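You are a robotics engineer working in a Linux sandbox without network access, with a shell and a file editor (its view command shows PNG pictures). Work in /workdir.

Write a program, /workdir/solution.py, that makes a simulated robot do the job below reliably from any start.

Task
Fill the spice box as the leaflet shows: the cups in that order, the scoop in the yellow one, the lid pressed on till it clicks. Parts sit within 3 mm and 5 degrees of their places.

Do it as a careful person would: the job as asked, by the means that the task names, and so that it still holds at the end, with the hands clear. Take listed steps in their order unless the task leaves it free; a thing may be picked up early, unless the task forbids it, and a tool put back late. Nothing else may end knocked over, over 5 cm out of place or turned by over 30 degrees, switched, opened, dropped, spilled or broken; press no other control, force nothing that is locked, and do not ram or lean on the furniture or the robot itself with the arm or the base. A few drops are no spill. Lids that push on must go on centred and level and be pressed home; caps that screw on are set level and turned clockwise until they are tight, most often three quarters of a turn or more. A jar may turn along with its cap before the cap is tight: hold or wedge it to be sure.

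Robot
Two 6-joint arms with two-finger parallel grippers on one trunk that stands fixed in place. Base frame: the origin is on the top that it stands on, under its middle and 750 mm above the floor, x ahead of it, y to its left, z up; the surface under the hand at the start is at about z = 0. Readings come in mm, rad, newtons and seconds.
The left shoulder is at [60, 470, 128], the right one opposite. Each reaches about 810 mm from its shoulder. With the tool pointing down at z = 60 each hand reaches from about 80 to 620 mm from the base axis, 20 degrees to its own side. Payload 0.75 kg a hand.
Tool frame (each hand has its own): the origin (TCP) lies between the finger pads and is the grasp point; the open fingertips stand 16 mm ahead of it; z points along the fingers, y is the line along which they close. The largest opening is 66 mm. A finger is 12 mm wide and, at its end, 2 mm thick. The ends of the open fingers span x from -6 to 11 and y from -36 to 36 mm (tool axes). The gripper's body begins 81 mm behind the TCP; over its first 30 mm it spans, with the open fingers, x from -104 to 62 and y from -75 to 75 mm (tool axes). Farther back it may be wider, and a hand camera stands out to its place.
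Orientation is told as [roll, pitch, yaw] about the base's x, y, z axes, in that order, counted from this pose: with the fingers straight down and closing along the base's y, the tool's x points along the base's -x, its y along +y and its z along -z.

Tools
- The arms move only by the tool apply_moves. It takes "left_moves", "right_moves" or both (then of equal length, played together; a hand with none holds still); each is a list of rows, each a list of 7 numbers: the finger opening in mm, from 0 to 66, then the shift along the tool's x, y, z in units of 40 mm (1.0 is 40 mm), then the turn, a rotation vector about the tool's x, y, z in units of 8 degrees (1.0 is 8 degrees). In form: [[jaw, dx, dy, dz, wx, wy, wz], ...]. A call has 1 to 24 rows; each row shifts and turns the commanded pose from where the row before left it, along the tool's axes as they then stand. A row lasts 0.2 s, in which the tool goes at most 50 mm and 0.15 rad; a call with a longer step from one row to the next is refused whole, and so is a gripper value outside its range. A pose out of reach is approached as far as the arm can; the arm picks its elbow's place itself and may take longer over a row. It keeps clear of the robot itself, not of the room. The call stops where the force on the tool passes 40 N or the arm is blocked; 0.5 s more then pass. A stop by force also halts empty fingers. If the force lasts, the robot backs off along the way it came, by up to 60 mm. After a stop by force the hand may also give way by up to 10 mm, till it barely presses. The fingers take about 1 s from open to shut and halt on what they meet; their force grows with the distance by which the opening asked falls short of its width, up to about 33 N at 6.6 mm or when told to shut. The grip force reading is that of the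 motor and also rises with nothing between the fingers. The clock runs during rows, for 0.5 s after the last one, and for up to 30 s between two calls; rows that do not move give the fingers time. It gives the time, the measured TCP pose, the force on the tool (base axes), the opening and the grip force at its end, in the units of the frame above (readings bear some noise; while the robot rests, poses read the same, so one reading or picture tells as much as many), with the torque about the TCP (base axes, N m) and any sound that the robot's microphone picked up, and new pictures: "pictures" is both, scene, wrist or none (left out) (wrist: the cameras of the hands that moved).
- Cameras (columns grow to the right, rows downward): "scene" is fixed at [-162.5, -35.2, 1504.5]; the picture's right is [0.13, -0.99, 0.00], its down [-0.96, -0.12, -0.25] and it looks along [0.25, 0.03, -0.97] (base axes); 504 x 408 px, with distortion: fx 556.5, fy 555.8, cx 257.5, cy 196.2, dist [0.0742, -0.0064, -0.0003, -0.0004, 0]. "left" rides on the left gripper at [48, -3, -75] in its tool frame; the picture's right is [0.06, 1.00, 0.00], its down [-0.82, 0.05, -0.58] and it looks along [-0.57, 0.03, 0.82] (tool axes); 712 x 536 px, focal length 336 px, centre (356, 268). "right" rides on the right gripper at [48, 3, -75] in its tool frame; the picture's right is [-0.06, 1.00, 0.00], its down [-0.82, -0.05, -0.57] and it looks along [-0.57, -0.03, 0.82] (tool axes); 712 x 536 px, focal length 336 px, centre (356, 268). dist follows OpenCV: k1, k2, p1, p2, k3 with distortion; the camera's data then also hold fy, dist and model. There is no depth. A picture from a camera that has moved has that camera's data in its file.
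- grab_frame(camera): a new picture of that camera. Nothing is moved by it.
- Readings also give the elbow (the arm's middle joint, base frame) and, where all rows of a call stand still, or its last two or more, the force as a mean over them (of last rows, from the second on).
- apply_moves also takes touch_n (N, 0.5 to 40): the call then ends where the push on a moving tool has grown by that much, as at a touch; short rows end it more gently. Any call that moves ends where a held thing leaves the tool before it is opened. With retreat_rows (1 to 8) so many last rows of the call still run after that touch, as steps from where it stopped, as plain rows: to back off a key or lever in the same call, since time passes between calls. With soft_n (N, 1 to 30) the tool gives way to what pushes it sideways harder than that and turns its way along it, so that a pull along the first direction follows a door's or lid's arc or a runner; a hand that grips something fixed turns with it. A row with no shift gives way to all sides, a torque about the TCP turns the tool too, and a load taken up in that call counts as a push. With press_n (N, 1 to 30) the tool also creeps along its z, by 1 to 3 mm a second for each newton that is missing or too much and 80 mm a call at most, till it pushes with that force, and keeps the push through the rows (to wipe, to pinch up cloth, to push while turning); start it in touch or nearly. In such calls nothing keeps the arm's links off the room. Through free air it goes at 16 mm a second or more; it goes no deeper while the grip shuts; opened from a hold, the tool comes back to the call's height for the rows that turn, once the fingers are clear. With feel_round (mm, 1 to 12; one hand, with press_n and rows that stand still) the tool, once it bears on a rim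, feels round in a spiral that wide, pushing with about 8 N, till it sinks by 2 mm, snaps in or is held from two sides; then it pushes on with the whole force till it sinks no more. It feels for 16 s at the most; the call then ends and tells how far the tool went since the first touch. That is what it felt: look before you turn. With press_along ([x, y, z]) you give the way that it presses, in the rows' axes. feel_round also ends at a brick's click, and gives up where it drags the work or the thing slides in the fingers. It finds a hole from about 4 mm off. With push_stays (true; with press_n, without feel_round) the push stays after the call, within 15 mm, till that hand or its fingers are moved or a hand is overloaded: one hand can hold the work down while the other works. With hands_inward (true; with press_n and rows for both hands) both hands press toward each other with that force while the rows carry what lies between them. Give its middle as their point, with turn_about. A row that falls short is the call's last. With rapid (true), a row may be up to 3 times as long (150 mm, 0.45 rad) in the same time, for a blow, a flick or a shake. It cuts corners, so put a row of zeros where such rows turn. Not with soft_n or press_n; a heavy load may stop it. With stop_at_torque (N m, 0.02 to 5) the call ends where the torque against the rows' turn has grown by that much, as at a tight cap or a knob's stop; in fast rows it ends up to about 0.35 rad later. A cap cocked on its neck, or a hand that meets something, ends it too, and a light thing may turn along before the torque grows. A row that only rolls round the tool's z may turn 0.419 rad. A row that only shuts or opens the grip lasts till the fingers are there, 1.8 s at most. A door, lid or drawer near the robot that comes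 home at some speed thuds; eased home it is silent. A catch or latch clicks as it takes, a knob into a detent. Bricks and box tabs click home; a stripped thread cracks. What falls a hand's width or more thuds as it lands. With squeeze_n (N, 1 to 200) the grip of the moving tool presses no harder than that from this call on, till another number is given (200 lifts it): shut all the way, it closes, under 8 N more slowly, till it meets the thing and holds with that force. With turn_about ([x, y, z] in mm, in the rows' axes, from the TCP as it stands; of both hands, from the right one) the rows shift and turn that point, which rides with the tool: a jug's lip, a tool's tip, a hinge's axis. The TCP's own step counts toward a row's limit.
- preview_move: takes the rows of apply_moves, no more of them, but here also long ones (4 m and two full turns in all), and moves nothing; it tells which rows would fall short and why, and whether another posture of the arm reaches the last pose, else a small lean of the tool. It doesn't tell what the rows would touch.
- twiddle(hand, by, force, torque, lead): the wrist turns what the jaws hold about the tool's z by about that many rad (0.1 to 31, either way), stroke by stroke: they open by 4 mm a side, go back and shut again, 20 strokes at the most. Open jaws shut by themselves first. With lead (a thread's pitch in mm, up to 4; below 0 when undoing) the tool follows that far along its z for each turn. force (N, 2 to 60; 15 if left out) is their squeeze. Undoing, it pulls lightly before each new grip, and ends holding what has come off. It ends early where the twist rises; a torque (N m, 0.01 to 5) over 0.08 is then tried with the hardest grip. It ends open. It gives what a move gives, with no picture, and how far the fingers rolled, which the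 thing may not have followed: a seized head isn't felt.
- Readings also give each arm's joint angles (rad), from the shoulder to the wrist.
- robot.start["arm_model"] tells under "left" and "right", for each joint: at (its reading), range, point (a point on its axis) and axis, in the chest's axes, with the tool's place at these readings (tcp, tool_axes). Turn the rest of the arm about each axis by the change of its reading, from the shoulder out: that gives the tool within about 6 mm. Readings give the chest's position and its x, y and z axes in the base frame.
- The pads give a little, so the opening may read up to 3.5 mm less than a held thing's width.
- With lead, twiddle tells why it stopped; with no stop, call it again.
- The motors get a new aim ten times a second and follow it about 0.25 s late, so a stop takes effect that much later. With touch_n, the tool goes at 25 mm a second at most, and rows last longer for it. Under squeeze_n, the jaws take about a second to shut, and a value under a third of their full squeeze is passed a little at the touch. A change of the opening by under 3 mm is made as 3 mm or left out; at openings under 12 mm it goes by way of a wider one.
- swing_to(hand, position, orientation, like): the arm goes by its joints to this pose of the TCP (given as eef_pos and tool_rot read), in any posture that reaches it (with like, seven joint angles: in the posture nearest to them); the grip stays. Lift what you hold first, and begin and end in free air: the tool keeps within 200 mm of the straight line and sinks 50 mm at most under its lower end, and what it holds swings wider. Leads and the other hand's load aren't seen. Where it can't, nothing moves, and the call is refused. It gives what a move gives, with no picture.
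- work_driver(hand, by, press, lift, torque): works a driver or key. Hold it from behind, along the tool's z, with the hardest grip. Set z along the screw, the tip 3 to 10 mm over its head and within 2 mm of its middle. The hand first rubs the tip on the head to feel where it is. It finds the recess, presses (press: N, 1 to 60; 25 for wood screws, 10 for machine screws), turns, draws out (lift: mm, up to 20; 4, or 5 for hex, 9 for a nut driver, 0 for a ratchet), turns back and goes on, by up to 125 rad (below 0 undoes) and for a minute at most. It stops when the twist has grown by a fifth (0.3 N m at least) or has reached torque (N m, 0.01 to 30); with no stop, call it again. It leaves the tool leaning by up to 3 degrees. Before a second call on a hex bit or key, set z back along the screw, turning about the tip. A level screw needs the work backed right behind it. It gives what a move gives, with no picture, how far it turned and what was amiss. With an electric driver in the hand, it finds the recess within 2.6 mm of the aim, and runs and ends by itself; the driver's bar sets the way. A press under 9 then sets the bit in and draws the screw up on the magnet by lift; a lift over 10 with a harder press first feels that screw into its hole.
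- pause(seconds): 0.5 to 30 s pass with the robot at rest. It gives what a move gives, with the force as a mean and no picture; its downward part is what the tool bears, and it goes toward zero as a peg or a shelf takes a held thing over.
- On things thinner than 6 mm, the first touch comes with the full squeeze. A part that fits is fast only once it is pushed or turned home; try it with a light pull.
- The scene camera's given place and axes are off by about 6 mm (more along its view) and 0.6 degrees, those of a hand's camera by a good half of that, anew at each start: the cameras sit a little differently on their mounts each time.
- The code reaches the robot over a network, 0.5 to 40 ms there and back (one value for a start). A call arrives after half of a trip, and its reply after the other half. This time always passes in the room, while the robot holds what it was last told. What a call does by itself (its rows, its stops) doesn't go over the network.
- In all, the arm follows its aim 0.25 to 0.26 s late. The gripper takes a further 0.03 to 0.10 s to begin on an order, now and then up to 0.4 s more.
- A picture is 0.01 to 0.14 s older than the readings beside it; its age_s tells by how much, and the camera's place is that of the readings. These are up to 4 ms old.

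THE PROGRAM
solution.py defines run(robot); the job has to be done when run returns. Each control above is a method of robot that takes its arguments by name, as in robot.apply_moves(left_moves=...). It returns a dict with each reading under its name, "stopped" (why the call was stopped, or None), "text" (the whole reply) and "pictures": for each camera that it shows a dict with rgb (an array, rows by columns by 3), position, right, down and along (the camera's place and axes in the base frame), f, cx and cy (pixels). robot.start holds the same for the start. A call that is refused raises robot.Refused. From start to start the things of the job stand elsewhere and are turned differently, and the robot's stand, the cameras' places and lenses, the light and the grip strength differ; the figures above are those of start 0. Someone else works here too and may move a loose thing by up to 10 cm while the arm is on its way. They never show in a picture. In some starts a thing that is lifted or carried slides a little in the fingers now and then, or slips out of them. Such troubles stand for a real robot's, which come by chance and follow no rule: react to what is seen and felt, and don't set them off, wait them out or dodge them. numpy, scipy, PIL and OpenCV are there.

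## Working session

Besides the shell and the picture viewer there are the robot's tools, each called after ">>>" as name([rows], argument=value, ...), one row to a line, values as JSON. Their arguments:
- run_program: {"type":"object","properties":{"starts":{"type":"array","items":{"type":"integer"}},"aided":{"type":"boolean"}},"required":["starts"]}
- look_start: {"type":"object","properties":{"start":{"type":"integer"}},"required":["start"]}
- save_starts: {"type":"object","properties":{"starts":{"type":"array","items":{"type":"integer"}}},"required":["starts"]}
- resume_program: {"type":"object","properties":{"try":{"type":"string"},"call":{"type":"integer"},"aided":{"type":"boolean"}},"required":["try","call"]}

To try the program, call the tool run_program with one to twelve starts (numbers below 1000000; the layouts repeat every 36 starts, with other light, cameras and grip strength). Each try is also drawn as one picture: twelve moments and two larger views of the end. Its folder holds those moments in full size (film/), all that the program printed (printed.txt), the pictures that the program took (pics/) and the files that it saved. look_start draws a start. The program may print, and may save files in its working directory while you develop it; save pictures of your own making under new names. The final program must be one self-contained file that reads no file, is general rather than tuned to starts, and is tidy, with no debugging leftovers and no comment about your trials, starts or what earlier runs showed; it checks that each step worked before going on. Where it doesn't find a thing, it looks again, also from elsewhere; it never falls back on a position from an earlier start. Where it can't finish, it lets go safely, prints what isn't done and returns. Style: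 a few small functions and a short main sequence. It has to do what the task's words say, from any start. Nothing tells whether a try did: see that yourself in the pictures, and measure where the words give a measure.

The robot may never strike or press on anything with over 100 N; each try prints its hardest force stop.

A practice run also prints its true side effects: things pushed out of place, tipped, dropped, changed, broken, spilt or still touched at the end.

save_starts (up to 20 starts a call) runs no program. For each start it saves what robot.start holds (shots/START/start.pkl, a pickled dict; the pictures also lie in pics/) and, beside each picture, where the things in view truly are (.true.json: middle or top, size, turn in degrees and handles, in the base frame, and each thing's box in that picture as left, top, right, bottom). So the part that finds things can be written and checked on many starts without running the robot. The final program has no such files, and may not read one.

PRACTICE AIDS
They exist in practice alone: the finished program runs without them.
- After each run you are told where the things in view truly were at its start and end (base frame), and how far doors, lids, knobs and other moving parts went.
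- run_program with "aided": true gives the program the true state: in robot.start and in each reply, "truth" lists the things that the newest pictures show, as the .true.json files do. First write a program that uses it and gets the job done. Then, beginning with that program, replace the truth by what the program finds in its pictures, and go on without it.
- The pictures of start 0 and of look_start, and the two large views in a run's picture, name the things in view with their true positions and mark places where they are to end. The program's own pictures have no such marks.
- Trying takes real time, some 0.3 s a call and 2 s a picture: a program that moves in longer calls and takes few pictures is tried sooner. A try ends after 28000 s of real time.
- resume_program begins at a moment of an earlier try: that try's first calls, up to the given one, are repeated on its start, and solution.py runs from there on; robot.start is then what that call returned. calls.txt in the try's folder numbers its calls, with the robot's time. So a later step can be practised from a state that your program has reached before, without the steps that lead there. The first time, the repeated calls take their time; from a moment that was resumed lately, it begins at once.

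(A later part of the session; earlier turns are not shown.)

```bash
cd /workdir; cat src/p1_head.py src/p2_arm.py
```

```text
"""Fill the spice box as its leaflet shows, then press the lid on.

The hand cameras survey the table; the rims seen in those pictures also calibrate both arms.
Each part is then found again, picked, lined up with the box by eye, set down and inspected.
Lengths are in mm, angles in rad, and places in the robot's base frame.
"""
from collections import Counter, namedtuple
from itertools import product

import cv2
import numpy as np
from scipy.spatial.transform import Rotation

UP = np.array([0., 0., 1.])
TOOL_DOWN = np.diag([-1., 1., -1.])

# The leaflet: the cups in their order, each with its bearing (degrees) from the box's middle.
SLOTS = {'turmeric': None, 'cardamom': -120, 'salt': -60, 'chilli': 0, 'cumin': 60, 'mustard': 120, 'lentil': 180}
RING_RADIUS = 57.25
SCOOP_YAW = -np.pi / 2
SEAT = {'cup': 4., 'scoop': 31., 'lid': 34.}      # height of a part's foot in the filled box

# Circular edges of each kind of thing, as (radius, half width, height above its foot). Tins are only to be kept clear of.
RIMS = {'cup': [(27., .75, 40.)], 'box': [(87.3, .75, 45.3)], 'lid': [(92.25, 0., 14.3), (78., 0., 14.3)],
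        'tin': [(47.3, .75, 45.3)]}
SIZE = {'cup': (28., 40.), 'box': (89., 46.), 'lid': (92.5, 36.), 'scoop': (23., 10.), 'tin': (48., 46.)}      # radius, height

# Colour of each spice against the steel top: log red/green, log green/blue, log brightness.
SPICES = {'turmeric': (.32, .98, -.1), 'cardamom': (-.12, .54, -.1), 'salt': (.02, .02, 0.), 'chilli': (.86, .08, -.8),
          'cumin': (.26, .32, -.4), 'mustard': (.06, -.01, -1.), 'lentil': (.58, .55, -.3)}

# The place of a part's foot. The yaw is None where any way round will do.
# The tilt, a rotation vector, is None for a part that stands as it should on the table or in the box.
Pose = namedtuple('Pose', 'place yaw tilt', defaults=(None, None))


class Trouble(Exception):
    """A step went wrong; it may be tried again."""


class OutOfReach(Trouble):
    """The arm can't get to a pose."""


class Failure(Exception):
    """The job can't be finished."""


def kind_of(name):
    return 'cup' if name in SLOTS else name


# ---------------------------------------------------------------- geometry

def about_z(a):
    return np.array([[np.cos(a), -np.sin(a), 0], [np.sin(a), np.cos(a), 0], [0, 0, 1]])


def about_y(a):
    return np.array([[np.cos(a), 0, np.sin(a)], [0, 1, 0], [-np.sin(a), 0, np.cos(a)]])


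def turn(vector):
    return np.eye(3) if vector is None else cv2.Rodrigues(np.asarray(vector, float))[0]


def turn_between(axes, other):
    """The rotation vector, in the first axes, that takes them to the other."""
    return Rotation.from_matrix(axes.T @ other).as_rotvec()


def tool_axes(yaw, lean, roll=0.):
    """Fingers down, camera looking toward yaw, the gripper's body leaning that way by lean and sideways by roll."""
    return about_z(yaw) @ turn([roll, 0, 0]) @ about_y(lean) @ TOOL_DOWN


def slant(axes):
    """The sine of the angle by which these axes' z is off the vertical."""
    return np.hypot(*axes[:2, 2])


def heading(a):
    return np.array([np.cos(a), np.sin(a), 0.])


def wrap(a):
    return (a + np.pi) % (2 * np.pi) - np.pi


def at_height(p, z):
    return np.array([p[0], p[1], z], float)


def apart(p, q):
    return np.hypot(p[0] - q[0], p[1] - q[1])


UPPER_ARM, FOREARM, HAND = np.array([59.55, 0., 300.]), 300., 199.7


def forward(q):
    """Tool place (from the shoulder) and axes at the joint angles q."""
    upper = about_z(q[0]) @ about_y(q[1])
    fore = upper @ about_y(q[2])
    axes = fore @ about_z(q[3]) @ about_y(q[4]) @ about_z(q[5])
    return upper @ UPPER_ARM + FOREARM * fore[:, 2] + HAND * axes[:, 2], axes


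def inverse(place, axes):
    """Joint angles, elbow up, for a tool place (from the shoulder) and axes."""
    wrist = place - HAND * axes[:, 2]
    length, crank = np.linalg.norm(UPPER_ARM), np.arctan2(UPPER_ARM[0], UPPER_ARM[2])
    bend = np.arccos(np.clip((wrist @ wrist - length ** 2 - FOREARM ** 2) / (2 * length * FOREARM), -1, 1))
    waist = np.arctan2(wrist[1], wrist[0])
    shoulder = (np.arctan2(np.hypot(*wrist[:2]), wrist[2]) - crank
                - np.arctan2(FOREARM * np.sin(bend), length + FOREARM * np.cos(bend)))
    rest = (about_z(waist) @ about_y(shoulder + bend + crank)).T @ axes
    return np.array([waist, shoulder, bend + crank, np.arctan2(rest[1, 2], rest[0, 2]),
                     np.arccos(np.clip(rest[2, 2], -1, 1)), np.arctan2(rest[2, 1], -rest[2, 0])])

# ---------------------------------------------------------------- arms

STIFFNESS = np.array([450, 450, 220, 60, 60, 60])      # of the joints, in N m per rad


def lead(q, way):
    """How far the command has to be ahead of the joints for them to go this way against weight and friction."""
    reach = np.hypot(*forward(q)[0][:2])
    sag, friction = np.array([[0, -4 - .048 * reach, -3, 0, 0, 0], [2.5, 6 + .028 * reach, 4, 2, 2, 2]]) / 1e3
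    return sag + friction * way


class Arm:
    """One arm: its readings, its calibration, and moves that allow for the friction in its joints."""

    def __init__(self, robot, name):
        self.robot, self.name, self.reading = robot, name, robot.start
        self.side = 1 if name == 'left' else -1
        self.shoulder = np.array([60., 470. * self.side, 128.])
        self.errors = np.zeros(15)
        (place, axes), (eye, eye_axes) = self.read_pose(), camera_pose(robot.start['pictures'][name])
        self.mount = axes.T @ (eye - place), axes.T @ eye_axes
        self.aim, self.aim_sure = self.joints(), False      # the joints' command
        self.way = np.zeros(6)                              # which way each joint was last sent
        self.opening, self.held_width, self.heard = 66., None, ''

    def read(self, key):
        return self.reading[f'{self.name}_{key}']

    def read_pose(self):
        return np.array(self.read('eef_pos')), Rotation.from_euler('xyz', self.read('tool_rot')).as_matrix() @ TOOL_DOWN

    def joints(self):
        """The joint readings, refined by the pose reading."""
        q = np.delete(self.read('joint angles'), 2) * [-self.side, 1, 1, -self.side, 1, -self.side]
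        (place, axes), (read_place, read_axes) = forward(q), self.read_pose()

        def change(other_place, other_axes):
            return np.r_[(other_place - place) / .12, turn_between(axes, other_axes) / 6e-4]

        jacobian = np.array([change(*forward(q + step)) * 1e4 for step in np.eye(6) / 1e4])
        return q + np.linalg.solve(jacobian @ jacobian.T + np.eye(6) / 4.5e-4 ** 2,
                                   jacobian @ change(read_place - self.shoulder, read_axes))

    def pose(self, q=None):
        """Where the tool truly is, now or at the joint readings q."""
        place, axes = forward((self.joints() if q is None else q) + self.errors[:6])
        return place + self.shoulder + self.errors[6:9], axes

    def point(self, ahead, q=None):
        """Where a point given in tool axes is."""
        place, axes = self.pose(q)
        return place + axes @ ahead

    def solve(self, place, axes):
        return inverse(place - self.shoulder - self.errors[6:9], axes) - self.errors[:6]

    def camera(self, q, errors):
        place, axes = forward(q + errors[:6])
        eye = place + self.shoulder + errors[6:9] + axes @ (self.mount[0] + errors[9:12])
        return eye, axes @ turn(errors[12:]) @ self.mount[1]

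    def look(self):
        self.reading = self.robot.pause(seconds=.5)
        return View(self, self.robot.grab_frame(camera=self.name)['pictures'][self.name])

    def rows(self, aim):
        """Rows that take the command to the joint angles aim."""
        (start, axes), (end, end_axes) = forward(self.aim), forward(aim)
        self.aim, spin = aim, turn_between(axes, end_axes)
        n = int(max(np.linalg.norm(end - start) / 49, np.linalg.norm(spin) / .148)) + 1
        return [[self.opening, *(end - start) @ axes @ turn(spin * k / n) / (40 * n), *np.degrees(spin) / (8 * n)]
                for k in range(n)]

    def play(self, rows, wait=1, **options):
        """Run rows; raises Trouble at a stop or when the held part is gone."""
        rows = np.array(rows + [[self.opening] + [0] * 6] * wait, float).tolist()
        for first in range(0, len(rows), 24):
            self.reading = self.robot.apply_moves(**{f'{self.name}_moves': rows[first:first + 24]}, **options)
            self.heard += str(self.reading.get('heard') or '')
            lost = self.held_width is not None and self.read('finger_gap') < self.held_width - 3.5
            if self.reading['stopped'] or lost or any('out of reach' in key for key in self.reading):
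                self.aim, self.aim_sure = self.joints(), False
                self.held_width = None if lost or 'left the tool' in str(self.reading['stopped']) else self.held_width
                if self.reading['stopped'] or lost:
                    raise Trouble(self.reading['stopped'] or 'the part slipped out')
                raise OutOfReach('the arm does not get there')

    def follow(self, path, insist=False):
        """Go through the joint angles of path; with insist, the command keeps what it was ahead beyond the usual."""
        q, rows = self.joints(), []
        extra = (self.aim - q - lead(q, self.way)) * insist
        for goal in path:
            way = np.where(np.abs(goal - q) > 5e-4, np.sign(goal - q), self.way)
            extra[1] *= way[1] == self.way[1]
            q, self.way = goal, way
            rows += self.rows(goal + lead(goal, way) + extra)
        self.play(rows)

    def path(self, place, axes, count=None, bulge=0., timing=1., step=30.):
        """Joint angles along a line to a pose; bulge bends it sideways, and timing above 1 turns the tool late."""
        here, start, end = self.pose()[0], self.joints(), self.solve(place, axes)
        way = place - here
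        count = count or int(1.4 * max((np.linalg.norm(way) + abs(bulge)) / step, np.abs(end - start).max() / .14)) + 2
        aside = np.cross(UP, way) / (np.hypot(*way[:2]) + 1e-6)
        path = []
        for done in np.sin(np.linspace(0, np.pi / 2, count + 1)[1:]) ** 2:
            turned = done ** timing if timing >= 1 else 1 - (1 - done) ** (1 / timing)
            point = here + way * done + aside * bulge * np.sin(np.pi * done)
            path.append(self.solve(point, self.pose(start + (end - start) * turned)[1]))
        return path

    def move(self, place, axes, step=30.):
        self.follow(self.path(place, axes, step=step))

    def rise(self, height, step=15.):
        place, axes = self.pose()
        self.move(place + height * UP, axes, step)

    def glide(self, goal, axes, ahead=np.zeros(3), level=.7, high=1., step=8.):
        """Take the point ahead (tool axes) to goal in short, corrected steps; gives False if something is in the way.

        It goes down only while it is over the goal, and leaves small corrections to the elbow and the wrist.
        """
        for _ in range(10 + int(abs(goal[2] - self.point(ahead)[2]) / step * 2)):
            q = self.joints()
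            here = self.point(ahead, q)
            miss, pressed = goal - here, here[2] - self.point(ahead, self.aim - lead(q, self.way))[2]
            off = np.hypot(*miss[:2])
            if pressed > 7 and self.aim_sure or self.read('force')[2] > 18:
                self.follow([q])
                break
            if off < level and abs(miss[2]) < high:
                break
            miss[:2] *= off > level / 2
            miss[2] = np.clip(miss[2], -step * (off < 2 * level), step) * (abs(miss[2]) >= high)
            change = self.solve(here + miss - axes @ ahead, axes) - q
            change *= np.abs(change) > [.005, .012 * (change[1] * self.way[1] < 0), 9, 9, 9, .01]
            jacobian = np.array([self.point(ahead, q + joint) - here for joint in np.eye(6) / 1e3]).T * 1e3
            change[2:5] = np.linalg.solve(jacobian[:, 2:5], miss - jacobian @ change)
            self.follow([q + change / 2, q + change], insist=True)
        return self.point(ahead)[2] < goal[2] + 3 + high

    def press(self, q, force):
        """Lean down with about this force on what the tool touches at the joint angles q."""
        here = self.pose(q)[0]
        levers = np.array([here[2] - self.pose(q + joint)[0][2] for joint in np.eye(6) / 1e3])
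        self.way[1:3] = 1
        self.play(self.rows(q + lead(q, self.way) + force * levers / STIFFNESS), 3)

    def grip(self, opening, squeeze=200):
        self.opening, self.held_width, self.heard = opening, None, ''
        self.play([], 2, squeeze_n=squeeze)

    def renew_aim(self):
        """After a stop the command is only roughly known; this sets it outright. For free air only."""
        if self.aim_sure:
            return
        aim = self.joints() + lead(self.joints(), 0)
        place, axes = forward(aim)
        try:
            self.reading = self.robot.swing_to(
                hand=self.name, position=(place + self.shoulder).tolist(), like=self.read('joint angles'),
                orientation=Rotation.from_matrix(axes @ TOOL_DOWN).as_euler('xyz').tolist())
            self.aim, self.aim_sure = aim, True
        except self.robot.Refused:
            pass
```

```bash
cd /workdir; cat src/p3_view.py
```

```text
# ---------------------------------------------------------------- pictures

# Outline of one finger as the hand camera sees it (tool axes, y from the pad).
FINGER = np.array([[-9, 0, -58], [-7, -.5, 17], [8, -.5, 17], [8, 4, 17], [17, 24, -30], [17, 150, -30], [-9, 150, -58]])
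TILTS = [np.radians(angle) * heading(bearing) for angle in range(0, 91, 15)
         for bearing in np.linspace(0, 2 * np.pi, int(23 * np.sin(np.radians(angle))) + 1, endpoint=False)]
Outline = namedtuple('Outline', 'points across width')
Fit = namedtuple('Fit', 'place turned score seen pixels used weights')


class View:
    """A hand camera's picture, placed by its arm's present calibration."""

    def __init__(self, arm, picture):
        self.arm, self.q, self.gap = arm, arm.joints(), arm.read('finger_gap')
        self.rgb, self.f, self.middle = picture['rgb'], picture['f'], np.array([picture['cx'], picture['cy']]) - .5
        self.update()

    def update(self):
        """Place the camera, and mark as free what the fingers don't cover."""
        self.place, self.axes = self.arm.camera(self.q, self.arm.errors)
        place, axes = self.arm.pose(self.q)
        free = np.ones(self.rgb.shape[:2], np.uint8)
        for side in (1, -1):
            finger = self.project(place + (FINGER + [0, self.gap / 2, 0]) * [1, side, 1] @ axes.T)
            cv2.fillPoly(free, [finger.astype(np.int32)], 0)
        self.free = cv2.erode(free, np.ones((7, 7)), borderValue=0)
        self.white = np.median(self.rgb[::4, ::4][self.free[::4, ::4] > 0], axis=0)

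    def project(self, points):
        local = (points - self.place) @ self.axes
        return local[..., :2] / np.maximum(local[..., 2:], 1e-3) * self.f + self.middle

    def rays(self, pixels):
        return np.c_[(pixels - self.middle) / self.f, np.ones(len(pixels))]

    def sample(self, image, pixels, mode=cv2.INTER_LINEAR):
        return cv2.remap(image, np.atleast_3d(pixels).reshape(len(pixels), -1, 2).astype(np.float32), None, mode)

    def shows(self, points):
        return self.sample(self.free, self.project(points), cv2.INTER_NEAREST).squeeze() > 0

    def hide(self, points):
        """Leave out what lies behind a solid with these corners."""
        cv2.fillConvexPoly(self.free, cv2.convexHull(self.project(points).clip(-1e4, 1e4).astype(np.int32)), 0)

    def tint(self, colours):
        """Colours in the terms of SPICES."""
        red, green, blue = np.moveaxis(np.log((colours + 8.) / (self.white + 8.)), -1, 0)
        return np.stack([red - green, green - blue, green], -1)

    def plan(self, centre, half, step):
        """The picture redrawn as a level square round centre: colours, places and what is in sight."""
        ticks = np.arange(-half, half + step / 2, step)
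        places = centre + np.stack(np.meshgrid(ticks, ticks, 0., indexing='ij'), -1)[:, :, 0]
        steep = np.hypot(*(places - self.place)[..., :2].T).T < 2 * (self.place[2] - centre[2])
        return self.sample(self.rgb, self.project(places)).astype(np.float32), places, self.shows(places) & steep


def camera_pose(picture):
    axes = Rotation.from_matrix(np.c_[picture['right'], picture['down'], picture['along']]).as_matrix()
    return np.array(picture['position'], float), axes


def outline(*parts):
    """Points round the rims of (kind, place) parts."""
    points, across, width = [], [], []
    for kind, place in parts:
        for radius, half, height in RIMS[kind]:
            out = np.array([heading(a) for a in np.linspace(0, 2 * np.pi, 48 if kind == 'cup' else 96, endpoint=False)])
            points.append(place + radius * out + height * UP)
            across.append(out)
            width.append(np.full(len(out), half))
    return Outline(np.vstack(points), np.vstack(across), np.concatenate(width))


def scoop_outline(yaw):
    """Points round the scoop's bowl and along its handle, which points toward yaw."""
    bowl = np.array([heading(a) for a in np.linspace(.7, 2 * np.pi - .7, 40)])
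    sides = [([x, 4 * side, 7.5], [0, side, 0]) for x in np.linspace(1, 19, 14) for side in (1, -1)]
    points, across = np.array(sides + [([21.5, y, 7.5], [1, 0, 0]) for y in np.linspace(-2, 2, 8)]).transpose(1, 0, 2)
    points, across = np.vstack([[-12.5, 0, 10] + 10 * bowl, points]), np.vstack([bowl, across])
    return Outline(points @ about_z(yaw).T, across @ about_z(yaw).T, np.zeros(len(points)))


def lookup(table, offsets):
    """Row by row, the table's value so many pixels from its middle (two columns a pixel)."""
    column = np.clip(2 * offsets + table.shape[1] // 2, 0, table.shape[1] - 1.001)
    low, rows = column.astype(int), np.arange(len(table))
    return table[rows, low] + (table[rows, low + 1] - table[rows, low]) * (column - low)


def rim_evidence(view, pixels, normals, half_width, reach):
    """For each pixel, how much the picture looks like a rim at each offset along its normal."""
    offsets = np.arange(-reach - 4, reach + 4.1, .5)
    lines = pixels[:, None] + normals[:, None] * offsets[:, None]
    beside = normals[:, None, ::-1] * [-1, 1]
    colours = sum(view.sample(view.rgb, lines + k * beside, cv2.INTER_CUBIC).astype(float) for k in range(-2, 3)) / 5
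    slope = 2 * np.sqrt((np.gradient(colours, axis=1) ** 2).mean(-1))
    offsets = offsets[8:-8]
    inner, outer = (lookup(slope, offsets[:, None] + k * half_width).T for k in (-1, 1))
    sharp = np.sqrt(inner) + np.sqrt(outer) + 2 * (inner * outer) ** .25
    return offsets, (inner / (inner + 8) + outer / (outer + 8)) / 2, sharp


def guesses(offsets, evidence, jacobian, prior):
    """The most promising moves of an outline, from random samples of the evidence's peaks."""
    smooth = cv2.GaussianBlur(evidence, (0, 1), offsets[-1] / 15 + .5)
    smooth -= cv2.blur(smooth, (21, 1))
    smooth[:, [0, -1]] = 0
    peaks = np.where((smooth > np.roll(smooth, 1, 1)) & (smooth >= np.roll(smooth, -1, 1)), smooth.clip(0), 0) ** 2 + 1e-12
    freedom = max(2, (np.abs(jacobian).max(0) > .5).sum())
    drawn = np.random.default_rng(0).choice(peaks.size, (600, freedom), p=peaks.ravel() / peaks.sum())
    rows, columns = np.unravel_index(drawn, peaks.shape)
    part = jacobian[rows].transpose(0, 2, 1)
    moves = np.linalg.solve(part @ jacobian[rows] + np.eye(len(prior)) / 2,
                            part @ offsets[columns][..., None] - prior[:, None] / 2)[..., 0]
    moves[0] = 0
    merit = lookup(smooth, moves @ jacobian.T).mean(1) - .002 * ((moves + prior) ** 2).sum(1)
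    return moves[np.argsort(-merit)[:6]]


def polish(move, offsets, evidence, sharp, jacobian, prior):
    """Pull a guess onto the nearest rim points; gives its merit, the move, the points' offsets and weights."""
    rows = np.arange(len(sharp))
    for scale in (1.5, 1., 1.):
        near = np.exp(-(offsets - (jacobian @ move)[:, None]) ** 2 / (8 * scale ** 2))
        k = np.argmax(sharp * near, 1).clip(2, len(offsets) - 3)
        k += np.sign(sharp[rows, k + 1] - sharp[rows, k - 1]).astype(int) * (
            np.maximum(sharp[rows, k + 1], sharp[rows, k - 1]) > sharp[rows, k])
        before, top, after = sharp[rows, k - 1], sharp[rows, k], sharp[rows, k + 1]
        found = offsets[k] + np.clip((after - before) / np.maximum(2 * top - after - before, 1e-6), -1, 1) / 4
        for _ in range(3):
            weights = evidence[rows, k] ** 2 / (1 + ((found - jacobian @ move) / (.4 * scale)) ** 2)
            move = np.linalg.solve(jacobian.T * weights @ jacobian + np.eye(len(move)) / 10,
                                   jacobian.T * weights @ found - prior / 10)
    agreed = evidence[rows, k] / (1 + ((found - jacobian @ move) / .7) ** 2)
    return agreed.mean() - .004 * ((move + prior) ** 2).sum(), move, found, weights


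def fit(view, shape, place, spread, reach=8, tilt=None):
    """Match an outline near a place and a tilt; spread is how far it may shift (level, up), tip and turn."""
    spread, state = np.array(spread, float)[[0, 0, 1, 2, 2, 3]], np.zeros(6)
    pivot, axes = shape.points.mean(0), turn(tilt)

    def drawn(state, nudge=0.):
        move = state * spread
        return view.project(((shape.points + nudge - pivot) @ turn(move[3:]).T + pivot + move[:3]) @ axes.T + place)

    for window in (reach, 4):
        pixels = drawn(state)
        normals = (drawn(state, np.cross(UP, shape.across)) - pixels)[:, ::-1] * [1, -1]
        normals /= np.linalg.norm(normals, axis=1, keepdims=True) + 1e-9
        scale = np.abs(((drawn(state, shape.across) - pixels) * normals).sum(1))
        half_width = np.where(shape.width > 0, np.hypot(scale * shape.width, .6), 0).clip(0, 3.9)
        seen = view.sample(view.free, pixels, cv2.INTER_NEAREST).ravel() > 0
        if seen.sum() < 16:
            return Fit(place, np.zeros(3), 0., 0., None, None, None)
        jacobian = np.array([((drawn(state + d) - pixels) * normals).sum(1) * 1e3 for d in np.eye(6) / 1e3]).T[seen]
        offsets, evidence, sharp = rim_evidence(view, pixels[seen], normals[seen], half_width[seen], window)
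        starts = guesses(offsets, evidence, jacobian, state) if window > 4 else [np.zeros(6)]
        score, move, found, weights = max((polish(m, offsets, evidence, sharp, jacobian, state) for m in starts),
                                          key=lambda result: result[0])
        state = state + move
    shift, turned = np.split(state * spread, 2)
    return Fit(place + axes @ (shift + pivot - turn(turned) @ pivot), turn_between(np.eye(3), axes @ turn(turned)), score,
               seen.mean(), pixels[seen] + normals[seen] * found[:, None], seen, np.sqrt(weights) * scale[seen])


def edges_in(colours, blur):
    """A picture's edges as complex numbers: their strength, up to 1, at twice the angle of their normal."""
    colours = cv2.GaussianBlur(colours.astype(np.float32), (0, 0), blur)
    doubled = ((np.gradient(colours, axis=0) + 1j * np.gradient(colours, axis=1)) ** 2).mean(-1)
    return doubled / (np.abs(doubled) + 12)


def ring_peaks(view, kind, floor):
    """Places at height floor where the picture has edges like the rims of this kind of part."""
    height = floor + RIMS[kind][0][2]
    drop = view.place[2] - height
    step = drop / (190 if kind == 'cup' else 120)
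    colours, places, seen = view.plan(at_height(view.place + .7 * drop * view.axes[:, 2], height), 1.4 * drop, step)
    seen = cv2.erode(seen.astype(np.float32), np.ones((3, 3)))
    edges = edges_in(colours, .7) * seen
    ticks = np.arange(-(RIMS[kind][0][0] // step) - 4, RIMS[kind][0][0] // step + 5) * step
    spoke = ticks[:, None] + 1j * ticks
    band = sum(np.exp(-((np.abs(spoke) - radius) / step) ** 2) for radius, _, _ in RIMS[kind])
    kernel = band / band.sum() * np.exp(2j * np.angle(spoke))
    match = cv2.filter2D(edges.real, -1, kernel.real) + cv2.filter2D(edges.imag, -1, kernel.imag)
    match /= np.maximum(cv2.filter2D(seen, -1, np.abs(kernel), borderType=cv2.BORDER_CONSTANT), .6)
    count, spacing = {'cup': (9, 21), 'tin': (10, 7)}.get(kind, (2, 21))
    peaks = (match == cv2.dilate(match, np.ones((spacing, spacing)))) & (match > .2)
    return [at_height(p, floor) for p in places[peaks][np.argsort(-match[peaks])[:count]]]


def spices(view, colours):
    """For each colour, the name of the spice that it is like, or ''."""
    unlike = np.linalg.norm((view.tint(colours)[..., None, :] - list(SPICES.values())) * [1, 1, .2], axis=-1)
    return np.where(unlike.min(-1) < .25, np.array(list(SPICES))[unlike.argmin(-1)], '')


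def may_be(view, name, colours, tilt):
    """Whether a rim filled with each of these colours can be the named part's; a cup on its side shows only shade."""
    shaded = (view.tint(colours)[..., 2] < -.45) & (slant(turn(tilt)) > .93)
    return (spices(view, colours) == name) | shaded | (name not in SLOTS)


def filling(view, match):
    """The colour inside a matched cup's rim."""
    middle = view.project(match.place + 40 * turn(match.turned)[:, 2])
    inside = middle + (match.pixels - middle) * np.linspace(.2, .8, 5)[:, None, None]
    return np.median(view.sample(view.rgb, inside).reshape(-1, 3), axis=0)


def askew_poses(view, name):
    """The poses, at any tilt and height, in which a cup's or the lid's rim lies best on the picture's edges."""
    radius, _, height = RIMS[kind_of(name)][0]
    ring = radius * np.array([heading(a) for a in np.linspace(0, 2 * np.pi, 20, endpoint=False)])
    edges, found = edges_in(view.rgb, .7) * view.free, []
    edges = cv2.GaussianBlur(np.dstack([edges.real, edges.imag]), (0, 0), radius / 20)
    for z in (30, 55, 80):
        drop = view.place[2] - z
        colours, places, seen = view.plan(at_height(view.place + .3 * drop * view.axes[:, 2], z), drop, radius / 9)
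        middles, colours = places[seen], cv2.blur(colours, (3, 3))[seen]
        toward = (view.place - middles) / np.linalg.norm(view.place - middles, axis=1, keepdims=True)
        for tilt in TILTS:
            axes = turn(tilt)
            facing = middles[(toward @ axes[:, 2] > .35) & may_be(view, name, colours, tilt)]
            if len(facing) and radius * slant(axes) < z:
                pixels = view.project(facing[:, None] + ring @ axes.T)
                normals = (np.roll(pixels, 1, 1) - np.roll(pixels, -1, 1)) @ [1, -1j]
                match = (view.sample(edges, pixels) @ [1, -1j] * normals ** 2 / np.abs(normals) ** 2).real.mean(1)
                found.append((match.max(), Pose(facing[match.argmax()] - height * axes[:, 2], None, tilt)))
    return [pose for _, pose in sorted(found, key=lambda item: -item[0])[:24]]


def scoop_blobs(view, floor):
    """Poses of red-brown patches of the scoop's size and shape, for a scoop lying at height floor."""
    drop = view.place[2] - floor - 5
    step = drop / 300
    colours, places, seen = view.plan(at_height(view.place + .5 * drop * view.axes[:, 2], floor + 5), 1.2 * drop, step)
    tint = view.tint(cv2.GaussianBlur(colours, (0, 0), .8))
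    wood = (tint[..., 0] - .6 * tint[..., 1] > .12) & seen
    count, labels, stats, _ = cv2.connectedComponentsWithStats(wood.astype(np.uint8))
    for label in range(1, count):
        if not 330 < stats[label, cv2.CC_STAT_AREA] * step ** 2 < 950:
            continue
        points = places[labels == label][:, :2]
        axis = np.linalg.eigh(np.cov(points.T))[1][:, 1]
        along = (points - points.mean(0)) @ axis
        if (along ** 3).sum() < 0:
            axis, along = -axis, -along
        if 37 < np.ptp(along) < 56 and np.ptp(points @ [-axis[1], axis[0]]) < 32:
            middle = points.mean(0) + axis * (along.max() + along.min()) / 2
            yield Pose(at_height(middle, floor), np.arctan2(axis[1], axis[0]))


Sighting = namedtuple('Sighting', 'name pose view match')


def sight(view, kind, floor=0., spread=(4, 2.5, .01, 0), least=.52):
    """The parts of one kind that a picture shows standing at height floor."""
    if kind == 'scoop':
        for pose in scoop_blobs(view, floor):
            match = fit(view, scoop_outline(pose.yaw), pose.place, (1.5, .2, 0, .05), 5)
            if match.score > least and match.seen > .7:
                yield Sighting(kind, Pose(match.place, pose.yaw + match.turned[2]), view, match)
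        return
    for place in ring_peaks(view, kind, floor):
        match = fit(view, outline((kind, np.zeros(3))), place, spread, 7 if kind == 'cup' else 14)
        if match.score > least and match.seen > (.65 if kind == 'cup' else .5):
            name = str(spices(view, filling(view, match))) if kind == 'cup' else kind
            yield Sighting(name, Pose(match.place), view, match)


def sight_askew(view, name):
    """The poses that a picture allows for a cup or the lid that has come to rest anyhow; most of them are wrong."""
    kind = kind_of(name)
    for pose in askew_poses(view, name):
        match = fit(view, outline((kind, np.zeros(3))), pose.place, (5, 9, .12, 0), 7 if kind == 'cup' else 14, pose.tilt)
        if match.score > .57 and match.seen > .55 and may_be(view, name, filling(view, match), match.turned):
            yield Sighting(name, Pose(match.place, None, match.turned), view, match)


def sight_all(view, wanted=None):
    """All parts that a picture shows standing on the table, and the wanted one wherever it may have fallen."""
    floors = [(kind, 0.) for kind in SIZE] + [(kind, z) for kind, z in SEAT.items() if kind == kind_of(wanted)]
    found = [s for kind, floor in floors for s in sight(view, kind, floor, least={'cup': .45, 'scoop': .33}.get(kind, .52))]
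    return found + (list(sight_askew(view, wanted)) if kind_of(wanted) in ('cup', 'lid') else [])


def track(view, name, pose):
    """A part's pose, if the picture shows it close to where it is expected."""
    kind = kind_of(name)
    if kind == 'scoop':
        poses = [s.pose for s in sight(view, kind, pose.place[2], least=.27)]
        return next((found for found in poses if apart(found.place, pose.place) < 12), None)
    askew = pose.tilt is not None
    match = fit(view, outline((kind, np.zeros(3))), pose.place, (2, 2, .03, 0) if askew else (2, .7, 0, 0), 12, pose.tilt)
    if match.score > .31 and match.seen > .45 and may_be(view, name, filling(view, match), match.turned):
        return Pose(match.place, pose.yaw, match.turned if askew else None)


def clearness(sighting):
    return sighting.match.score * sighting.match.seen / np.linalg.norm(sighting.view.place - sighting.pose.place)


def agreeing(sightings, name, within):
    """The best supported group of one part's sightings, one from each picture, that lie close together."""
    def alike(pose, other):
        return apart(pose.place, other.place) < within and turn(pose.tilt)[:, 2] @ turn(other.tilt)[:, 2] > .98

    own = sorted((s for s in sightings if s.name == name), key=lambda s: (s.pose.tilt is None, s.match.score))
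    groups = [list({s.view: s for s in own if alike(s.pose, seed.pose)}.values()) for seed in own]
    return max(groups, key=lambda group: sum((s.match.score - .25) ** 2 for s in group), default=[])


# ---------------------------------------------------------------- calibration

# What each of an arm's errors is expected to be within: joint zeros, base shift, camera shift, camera turn.
ERROR_SPREAD = np.array([.025, .008, .008, .05, .025, .05, 5, 5, 1.5, 3, 3, 3, .005, .005, .005])


def rim_misses(sighting, shape, errors, centre):
    """By how many pixels the rim points of a sighting miss the outline round centre."""
    view, match = sighting.view, sighting.match
    eye, axes = view.arm.camera(view.q, errors)
    rays, model = view.rays(match.pixels) @ axes.T, centre + shape.points[match.used]
    points = eye + rays * (model[:, 2:] - eye[2]) / rays[:, 2:]
    return ((points - model) * shape.across[match.used]).sum(1) * match.weights


def calibrate(arms, groups):
    """Set both arms' errors so that all sightings of each part agree with one rim standing on the table."""
    shapes = [outline((kind_of(group[0].name), np.zeros(3))) for group in groups]
    centres = [np.median([s.pose.place[:2] for s in group], axis=0) for group in groups]
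    state = np.concatenate([arm.errors for arm in arms] + centres)
    prior = np.concatenate([ERROR_SPREAD ** -2] * 2 + [np.full(2 * len(groups), 1e-9)])
    for scale in (30, 15, 8, 4, 2, 1, 1, 1):
        matrix, slope = np.diag(prior), prior * state
        for k, group in enumerate(groups):
            for sighting in group:
                own = np.r_[15 * arms.index(sighting.view.arm) + np.arange(15), 30 + 2 * k, 31 + 2 * k]
                misses, *shifted = [rim_misses(sighting, shapes[k], x[:15], at_height(x[15:], 0))
                                    for x in state[own] + 1e-5 * np.eye(18, 17, -1)]
                jacobian = (shifted - misses) * 1e5
                weight = 12 / len(misses) / (1 + (misses ** 2).mean() / scale ** 2) ** 2
                matrix[np.ix_(own, own)] += weight * jacobian @ jacobian.T
                slope[own] += weight * jacobian @ misses
        state -= np.linalg.solve(matrix, slope)
    arms[0].errors, arms[1].errors = state[:15], state[15:30]
```

```bash
cd /workdir; cat src/p4_plan.py
```

```text
# ---------------------------------------------------------------- planning

Grasp = namedtuple('Grasp', 'arm kind flip lean roll')
Plan = namedtuple('Plan', 'cost grasp pick_yaw put_yaw target')

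# For each kind of grasp ('body' is round a cup's middle, 'rim' inside it, 'ends' along the scoop): the opening on the
# way there and on the part, the height of the fingertips above the part's foot, and the squeeze in N.
OPENING = {'cup': 66., 'body': 63., 'rim': 28., 'scoop': 24., 'ends': 58., 'lid': 48.}
GRIP_WIDTH = {'cup': 54.6, 'body': 54., 'rim': 44., 'scoop': 7.2, 'ends': 44., 'lid': 23.}
TIP_HEIGHT = {'cup': 29., 'body': 18., 'rim': 34., 'scoop': 1.5, 'ends': 1.5, 'lid': 21.5}
SQUEEZE = {'cup': 20, 'body': 20, 'scoop': 20, 'ends': 14, 'lid': 200}
CARRY_HEIGHT = 66.      # of a carried part's foot
# The table, and the camera mast and the arms' bases, as upright cylinders (x, y, radius, height).
TABLE = (0, 0, 2000, 0)
ROBOT = [(0, 0, 48, 70), (0, 0, 34, 2000), (60, 470, 114, 76), (60, -470, 114, 76), (60, 470, 65, 400), (60, -470, 65, 400)]


def bounds(kind, pose):
    """The upright cylinder (x, y, radius, height) that a thing fits into."""
    (radius, height), axes = SIZE[kind], turn(pose.tilt)
    middle, top = pose.place + height / 2 * axes[:, 2], pose.place + height * axes[:, 2]
    return np.array([*middle[:2], radius + height / 2 * slant(axes), top[2] + radius * slant(axes)])


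def grasp_pose(grasp, pose, yaw):
    """The tool's pose on a part. Cups are held off centre, to clear their neighbours."""
    slope = np.tan(grasp.lean)
    ahead = {'cup': 3 if grasp.flip else -3 - 9 * slope, 'body': -5 * slope, 'lid': -5 * slope, 'rim': 1}.get(grasp.kind, 0)
    tips = ahead * heading(yaw) + (TIP_HEIGHT[grasp.kind] + 4 * slope + 6 * abs(grasp.roll)) * UP
    if grasp.kind == 'scoop':
        tips += (8 + 8 * abs(np.sin(grasp.flip))) * heading(yaw - grasp.flip)
    axes = turn(pose.tilt) @ tool_axes(yaw, grasp.lean, grasp.roll)
    return pose.place + turn(pose.tilt) @ tips - 16 * axes[:, 2], axes


def put_axes(plan):
    return tool_axes(plan.put_yaw, plan.grasp.lean, plan.grasp.roll)


def hand_points(opening):
    """Points on the outside of the fingers, their rail, the camera and the gripper's body, in tool axes."""
    half = [(side * np.interp(-z, (-16, 42), (7, 30)), opening / 2 + np.interp(-z, (-16, 30), (3, 22)), z)
            for z in range(16, -45, -10) for side in (-1, 0, 1)]
    half += [*product((-25, 25), (50, 76), [-75]), (64, 12, -75), (48, 12, -61), *product((-50, -104), [30], [-90])]
    return np.array(half + [(x, -y, z) for x, y, z in half], float)


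def strain(arm, place, axes, hand, obstacles, back):
    """How awkward a tool pose is: 0 with room to spare; above about 10 something is at its limit or touches."""
    q, points = arm.solve(place, axes), place + hand @ axes.T
    level = np.hypot(points[:, :1] - obstacles[:, 0], points[:, 1:2] - obstacles[:, 1]) - obstacles[:, 2]
    clearance = np.maximum(level, points[:, 2:] - obstacles[:, 3]).min()
    elbow_out = arm.side * np.sin(q[0]) * (300 * np.sin(q[1]) - 25)
    behind = (points[:, 0] - .577 * points[:, 2]).max() - max(back, place[0] - 10)      # toward the leaning leaflet
    stretch = np.linalg.norm(place - HAND * axes[:, 2] - arm.shoulder)
    excess = [(stretch - 580) / 5, (abs(q[5]) - 2.75) / .05, (q[4] - 2.) / .04, (.6 - q[4]) / .05,
              (elbow_out - 90) / 6, (20 - clearance) / 6, (4 - clearance) / 2, behind / 12]
    return (np.maximum(excess, 0) ** 2).sum() + 100 * (stretch > 599)


def best_yaw(grasp, pose, obstacles, back):
    """The least awkward way to stand on a part at pose and to lift it from there: (cost, yaw)."""
    yaws = np.radians(np.arange(0, 360, 15)) if pose.yaw is None else [pose.yaw + grasp.flip]
    hand, choices = hand_points(OPENING[grasp.kind]), []
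    for yaw in yaws:
        place, axes = grasp_pose(grasp, pose, yaw)
        cost = max(strain(grasp.arm, place + up * UP, axes, hand, obstacles, back) for up in (0, CARRY_HEIGHT - pose.place[2]))
        if pose.tilt is not None:      # the fingers have to come down on either side of it
            cost += 300 * axes[2, 1] ** 2 + 12 * (1 + axes[2, 2])
        choices.append((cost + .05 * abs(grasp.arm.solve(place, axes)[5]), yaw))
    return min(choices)


def grasps(arms, kind, source, target):
    """The ways to hold a part between two poses; there are more of them on the open table and for a part askew."""
    on_table, askew = source.place[2] == target.place[2] == 0, source.tilt is not None
    holds = [(kind, 0, 0)] + [(kind, 180, 0)] * (source.yaw is not None or target.yaw is not None)
    holds += [('body', 0, 0)] * (kind == 'cup' and askew)
    if kind == 'scoop' and on_table:
        holds = [*product([kind], (0, 180, 30, -30, 150, -150), (0, 15, -15)), ('ends', 90, 0), ('ends', -90, 0)]
    for arm, lean, (hold, flip, roll) in product(arms, np.radians(12) * np.arange(3 + on_table + 2 * askew), holds):
        reach = 590 + HAND * np.sin(lean)
        if apart(source.place, arm.shoulder) < reach + HAND * askew and apart(target.place, arm.shoulder) < reach:
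            yield Grasp(arm, hold, np.radians(flip), lean, np.radians(roll))


def direct_plan(choices, source, target, obstacles, back, lean_cost=6):
    """The best way from source to target, given the obstacles at each; choices are grasps with their extra costs."""
    plans = [Plan(np.inf, None, 0, 0, target)]
    for grasp, extra in choices.items():
        (pick, pick_yaw), (put, put_yaw) = (best_yaw(grasp, *end, back) for end in zip((source, target), obstacles))
        extra += .4 * grasp.flip * (grasp.kind == 'cup') + 4 * abs(np.sin(grasp.flip)) + 15 * abs(grasp.roll)
        plans.append(Plan(pick + put + lean_cost * grasp.lean + extra, grasp, pick_yaw, put_yaw, target))
    return min(plans, key=lambda plan: plan.cost)


def free_spots(kind, obstacles, back):
    """Clear places on the table, between the robot and the leaflet, where a part may be parked."""
    room = SIZE[kind][0]
    for x, y in product(np.arange(60 + room, back - room, 35), np.arange(-315, 386, 35)):
        if (np.hypot(x - obstacles[:, 0], y - obstacles[:, 1]) - obstacles[:, 2]).min() > room + (15 if kind == 'lid' else 30):
            yield np.array([x, y, 0.])


def best_route(arm, place, axes, obstacles, back, load=None):
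    """A path to a pose that keeps the hand clear, and a load of this radius from passing over things."""
    hand, routes = hand_points(66), []
    for bulge, timing in product((0, 40, -40, 90, -90), (1, 3, 1 / 3)):
        cost = abs(bulge) / 60 + .3 * (timing != 1)
        for q in arm.path(place, axes, 14, bulge, timing):
            point, its_axes = arm.pose(q)
            cost += strain(arm, point, its_axes, hand, obstacles, back) / 3
            if load:
                cost += (np.hypot(*(obstacles[:, :2] - point[:2]).T) < obstacles[:, 2] + load + 10).sum()
        routes.append((cost, bulge, timing))
    return arm.path(place, axes, None, *min(routes)[1:])
```

```bash
cd /workdir; sed -n 135,190p src/p5_job.py; cat dev/sum.sh dev/drops.sh dev/sub.py; cat dev/k3.py
```

```text
                raise Failure('too few parts in sight to calibrate by')
            calibrate(self.arms, [group for group in groups if len(group) > 1])
            for view in views:
                view.update()
        self.note([s for view in views for s in sight_all(view)])

    def lookouts(self, place):
        """Arms and poses to look from: those in reach round a place, then those of the survey, nearest first."""
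        for arm in sorted(self.arms, key=lambda arm: apart(arm.shoulder, place)):
            ring = [(at_height(place, 190) - 145 * heading(yaw), tool_axes(yaw, .35)) for yaw in np.arange(0, 6.2, .63)]
            for tool in sorted(ring, key=lambda tool: arm.solve(*tool)[5]):
                if strain(arm, *tool, hand_points(66), self.obstacles(), self.back) < 2:
                    yield arm, *tool
        survey = [(arm, *lookout(arm, *line)) for arm in self.arms for line in SURVEY]
        yield from sorted(survey, key=lambda l: apart(l[1] - 60 * l[2][:, 0], place))

    def search(self, name):
        """Look for a part from all sides of where it was last, then from the survey poses."""
        if name in self.seated:
            self.loose[name] = self.pose_of(name)
            del self.seated[name]
        last = self.loose[name].place if name in self.loose else np.array([250., 0., 0.])
        sightings = []
        for arm, place, axes in self.lookouts(last):
            self.travel(arm, place, axes)
            sightings += sight_all(arm.look(), name)
            if name in self.note(sightings):
                break
        else:
            raise Failure(f'the {name} is nowhere to be seen')
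        pose = self.loose[name]
        if name not in ('box', 'lid') and pose.tilt is None and apart(pose.place, self.box + slot(name).place) < 6:
            self.seated[name] = Pose(self.loose.pop(name).place - self.box, pose.yaw)
            self.hover(name, self.leg(name, kind_of(name), pose, pose))

    def find_box(self, view):
        """The box's place in a close picture, by its rim and the cups in it."""
        parts = [('box', np.zeros(3))] + [('cup', pose.place) for name, pose in self.seated.items() if name in SLOTS]
        rough = fit(view, outline(*parts), self.box, (2.5, 1, .002, 0), 14).place
        matches = [fit(view, outline(part), rough, (1.5, 1, 0, 0)) for part in parts]
        weights = [max(match.score - .33, 0) * match.seen ** 2 * SIZE[kind][0] for match, (kind, _) in zip(matches, parts)]
        if sum(weights) < .5:
            self.lost.add('box')
            raise Trouble('the box is not where it was')
        middle = np.average([match.place for match in matches], 0, weights)
        self.record('box', Pose(middle))
        return middle

    def inspect(self, view, name):
        """Measure anew where the parts in the box sit; the named one has to be seen there."""
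        self.lost.add(name)
        middle = self.find_box(view)
        rim = fit(view, outline(('box', np.zeros(3))), middle, (1, 1, 0, 0), 6)
        middle = (middle + 2 * rim.place) / 3 if rim.score > .4 else middle
        for part, pose in self.seated.items():
            found = track(view, part, Pose(middle + pose.place, pose.yaw))
#!/bin/bash
# sum.sh RUN : one-screen summary of a batch
for d in /workdir/runs/$1_start*; do echo "== $(basename $d) plans: $(grep -c ' plan ' $d/out.txt) nudges: $(grep -c '> nudge' $d/out.txt) parks: $(grep -c '> park' $d/out.txt) searches: $(grep -c '> search' $d/out.txt) snap at: $(grep -m1 -o 'press [0-9]* snap' $d/out.txt)"; grep -E "PRINT|END|Error" $d/out.txt | cut -c1-220 | sed 's/  */ /g; s/ 0\. *\]/]/g'; done
#!/bin/bash
for d in /workdir/runs/$1_start*; do echo "== $(basename $d)"; grep -E "DROP|^ *[0-9]+ #[0-9]+ +search |END|PRINT" $d/out.txt | grep -v "test drop" | sed "s/'name': '[a-z ]*', //; s/'size': [^]]*], //; s/, 'foot_top_z.*//; s/  */ /g; s/ 0\. *\]/]/g" | cut -c1-190; done
def sub(p,*pairs):
    p='/workdir/src/'+p; s=open(p).read()
    for a,b in zip(pairs[::2],pairs[1::2]):
        assert s.count(a)==1,(p,a,s.count(a)); s=s.replace(a,b)
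    open(p,'w').write(s)
import sys,glob; sys.path.insert(0,'/workdir/dev')
from g1 import *
import collections
C=collections.Counter(); S=[]
for run in sorted(x for r in sys.argv[1:] for x in glob.glob('/workdir/runs/%s_*'%r)):
    L=load(run); arms={n:Arm(types.SimpleNamespace(start=L['start']),n) for n in('left','right')}
    for v in L['views']:
        if not any(f[3]==6 for f in v['fits']): continue
        T={n:np.array(t['centre']) for n,t in v['truth'].items()}; w=None
        rim=[f for f in v['fits'] if f[3]==6][0]; mid=rim[1]
        for s,p,sp,re,m in v['fits']:
            if re!=12 or len(s[0])!=48: continue
            m=Fit(*m); name=min(SLOTS,key=lambda n:apart(p-mid,slot(n).place)); off=apart(T[name]-T['box'],p-mid)
            w=w or mkview(L,v,arms)
            vis=w.shows(outline(('cup',p)).points).mean()
            ok=m.score>.31 and m.seen>.45 and bool(may_be(w,name,filling(w,m),None))
            C[round(vis,1),ok]+=1
            if ok: S.append(m.score)
            if not ok and vis>.5: print(run[-12:],v['n'],name,'off %.1f vis %.2f score %.2f seen %.2f'%(off,vis,m.score,m.seen),spices(w,filling(w,m)) if m.pixels is not None else '')
print(sorted((float(k[0]),k[1],n) for k,n in C.items())); print(np.percentile(S,[0,.5,2,10,50]).round(2).tolist())
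```

```bash
cd /workdir; grep -vE " (follow|fit|glide|look|grip) " runs/029_start115/out.txt | cut -c1-200 | sed 's/  */ /g' | head -70
```

```text
 0 #0 > survey
 168 #94 calibrate {'turmeric': 7, 'cardamom': 7, 'salt': 5, 'chilli': 9, 'cumin': 8, 'mustard': 4, 'lentil': 9, 'lid': 12} 
 left [-0.91 0.29 -0.2 3.16 0.51 0.16] [-0.6 -1.5 0.4 -3.3 0.3 1.9] [-0.08 0.28 0. ] 
 right [ 0.19 0.17 -0.29 -0.81 0.97 2.44] [ 0.6 1.5 0.2 2.1 -2.5 -2.1] [-0.02 0.08 0.04]
 168 #94 calibrate {'turmeric': 7, 'cardamom': 8, 'salt': 5, 'chilli': 9, 'cumin': 8, 'mustard': 4, 'lentil': 9, 'lid': 12, 'box': 7} 
 left [-0.93 0.29 -0.2 3.16 0.52 0.15] [-0.5 -1.5 0.3 -3.4 0.2 1.8] [-0.09 0.29 0. ] 
 right [ 0.19 0.13 -0.27 -0.82 0.99 2.42] [ 0.5 1.5 -0.1 2.1 -2.8 -1.8] [-0.08 0.06 0.05]
 168 #94 note lent[-1.6 0.5] box[-1.9 0.5] salt[-1.1 1. ] cumi[-1.5 0.7] must[-1.7 1.3] chil[-1.1 0.7] card[-1.4 1. ] scoo[-1.1 0.1] yaw -132.6/-132.0 turm[-2. 1.1] lid[-0.9 0.8]
 168 #94 > put_in turmeric
 168 #94 plan turmeric cost 0.0 right lean 0 flip 0 roll 0 yaws [75. 60.] from [ 113. -196. 0.] to [309. -24. 4.]
 168 #94 > approach turmeric
 202 #97 note turm[-1.3 1.2] chil[-0.3 1.8]
 205 #100 note turm[-1.6 0.7]
 219 #108 > line_up turmeric
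 239 #126 inspect turm[0. 0.6] 
 TRUE turm[0. 1. 0.]
 239 #126 > put_in cardamom
 239 #126 plan cardamom cost 2.5 right lean 12 flip 0 roll 0 yaws [285. 69.] from [114. 122. 0.] to [281. -73. 4.]
 239 #126 > approach cardamom
 247 #130 note chil[-0.7 0.2] card[-1.3 1.1]
 251 #133 note chil[-0.8 0.9] card[-1. 1.5]
 263 #142 DROP cardamom with 112 to go at 32 mm/s
 268 #143 PRINT cardamom: test drop
 270 #144 > search cardamom
 285 #152 note chil[-0.4 0.9] lent[-1.6 0.2]
 292 #155 note lent[-1.6 0.2] box[-1.9 1.2] chil[-0.4 0.9] card[-1.1 0.3] must[-1.6 1.6]
 292 #155 search cardamom [264.9 10.3 4. ] None TRUE {'name': 'cardamom cup', 'centre': [266.0, 10.0, 24.0], 'size': [56.0, 56.0, 40.0], 'yaw': -14.0, 'tilt': 0, 'foot_top_z': [4.0, 44.0]}
 292 #155 plan cardamom cost 4.8 right lean 0 flip 0 roll 0 yaws [135. 69.] from [265. 10. 4.] to [281. -73. 4.]
 292 #155 > approach cardamom
 307 #160 note nothing
 310 #163 note nothing
 325 #172 > line_up cardamom
 352 #196 inspect turm[0. 0.6] card[0.8 0.5] 
 TRUE turm[11. -8. 0.] card[0.6 0.6 0. ]
 352 #196 > put_in salt
 352 #196 plan salt cost 2.2 right lean 12 flip 0 roll 0 yaws [ 15. 129.] from [ 178. -326. 0.] to [339. -74. 4.]
 352 #196 > approach salt
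 357 #199 note salt[-1. 0.9] lid[-1. 0.4]
 360 #202 note salt[-1.4 0.9] lid[-0.8 0.7]
 369 #208 DROP salt with 93 to go at 62 mm/s
 374 #209 PRINT salt: test drop
 375 #210 > search salt
 382 #215 note salt[-1.4 0.7]
 382 #215 search salt [ 260.6 -141.3 0. ] None TRUE {'name': 'salt cup', 'centre': [262.0, -142.0, 20.0], 'size': [56.0, 56.0, 40.0], 'yaw': -147.0, 'tilt': 0, 'foot_top_z': [0.0, 40.0]}
 382 #215 plan salt cost 3.0 right lean 0 flip 0 roll 0 yaws [270. 129.] from [ 261. -141. 0.] to [339. -74. 4.]
 382 #215 > approach salt
 401 #220 note salt[-1.5 1.3] lid[-0.8 0.7]
 404 #223 note salt[-1.4 1.1] lid[-0.9 0.4]
 425 #232 > line_up salt
 458 #262 PRINT salt: the salt is not in its place
 458 #262 > search salt
 462 #265 note box[-1.2 1.9] lid[-0.6 0.7]
 471 #268 note box[-1.2 1.9] salt[-6.2 10.7] chil[-0.7 1.7] lid[-0.4 0.9]
 471 #268 search salt [328.8 -55.3 26.6] [33. 26. -1.] TRUE {'name': 'salt cup', 'centre': [335.0, -66.0, 35.0], 'size': [56.0, 56.0, 40.0], 'yaw': 70.0, 'tilt': 35, 'foot_top_z': [-4.0, 74.0]}
 471 #268 plan salt cost 11.1 right lean 36 flip 0 roll 0 yaws [135. 150.] from [329. -55. 27.] to [ 193. -140. 0.]
 471 #268 > approach salt
 499 #271 note box[-0.3 0.9]
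 502 #274 note nothing
 515 #285 > park salt
 528 #292 plan salt cost 0.1 right lean 0 flip 0 roll 0 yaws [ 60. 129.] from [ 193. -140. 0.] to [338. -74. 4.]
 528 #292 > approach salt
 537 #297 note salt[-1.6 1.6]
 537 #297 plan salt cost 0.1 right lean 0 flip 0 roll 0 yaws [ 60. 129.] from [ 208. -140. 0.] to [338. -74. 4.]
 537 #297 > approach salt
 540 #300 note salt[-1.4 1.4]
 543 #303 note nothing
 560 #313 > line_up salt
 576 #328 inspect turm[-5. 10.1] card[-6.5 2.7] salt[-0.4 -0.1] 
 TRUE turm[-5. 11. 0.] card[-6.4 3.6 0. ] salt[-0.6 0.6 0. ]
 576 #328 > nudge turmeric
```

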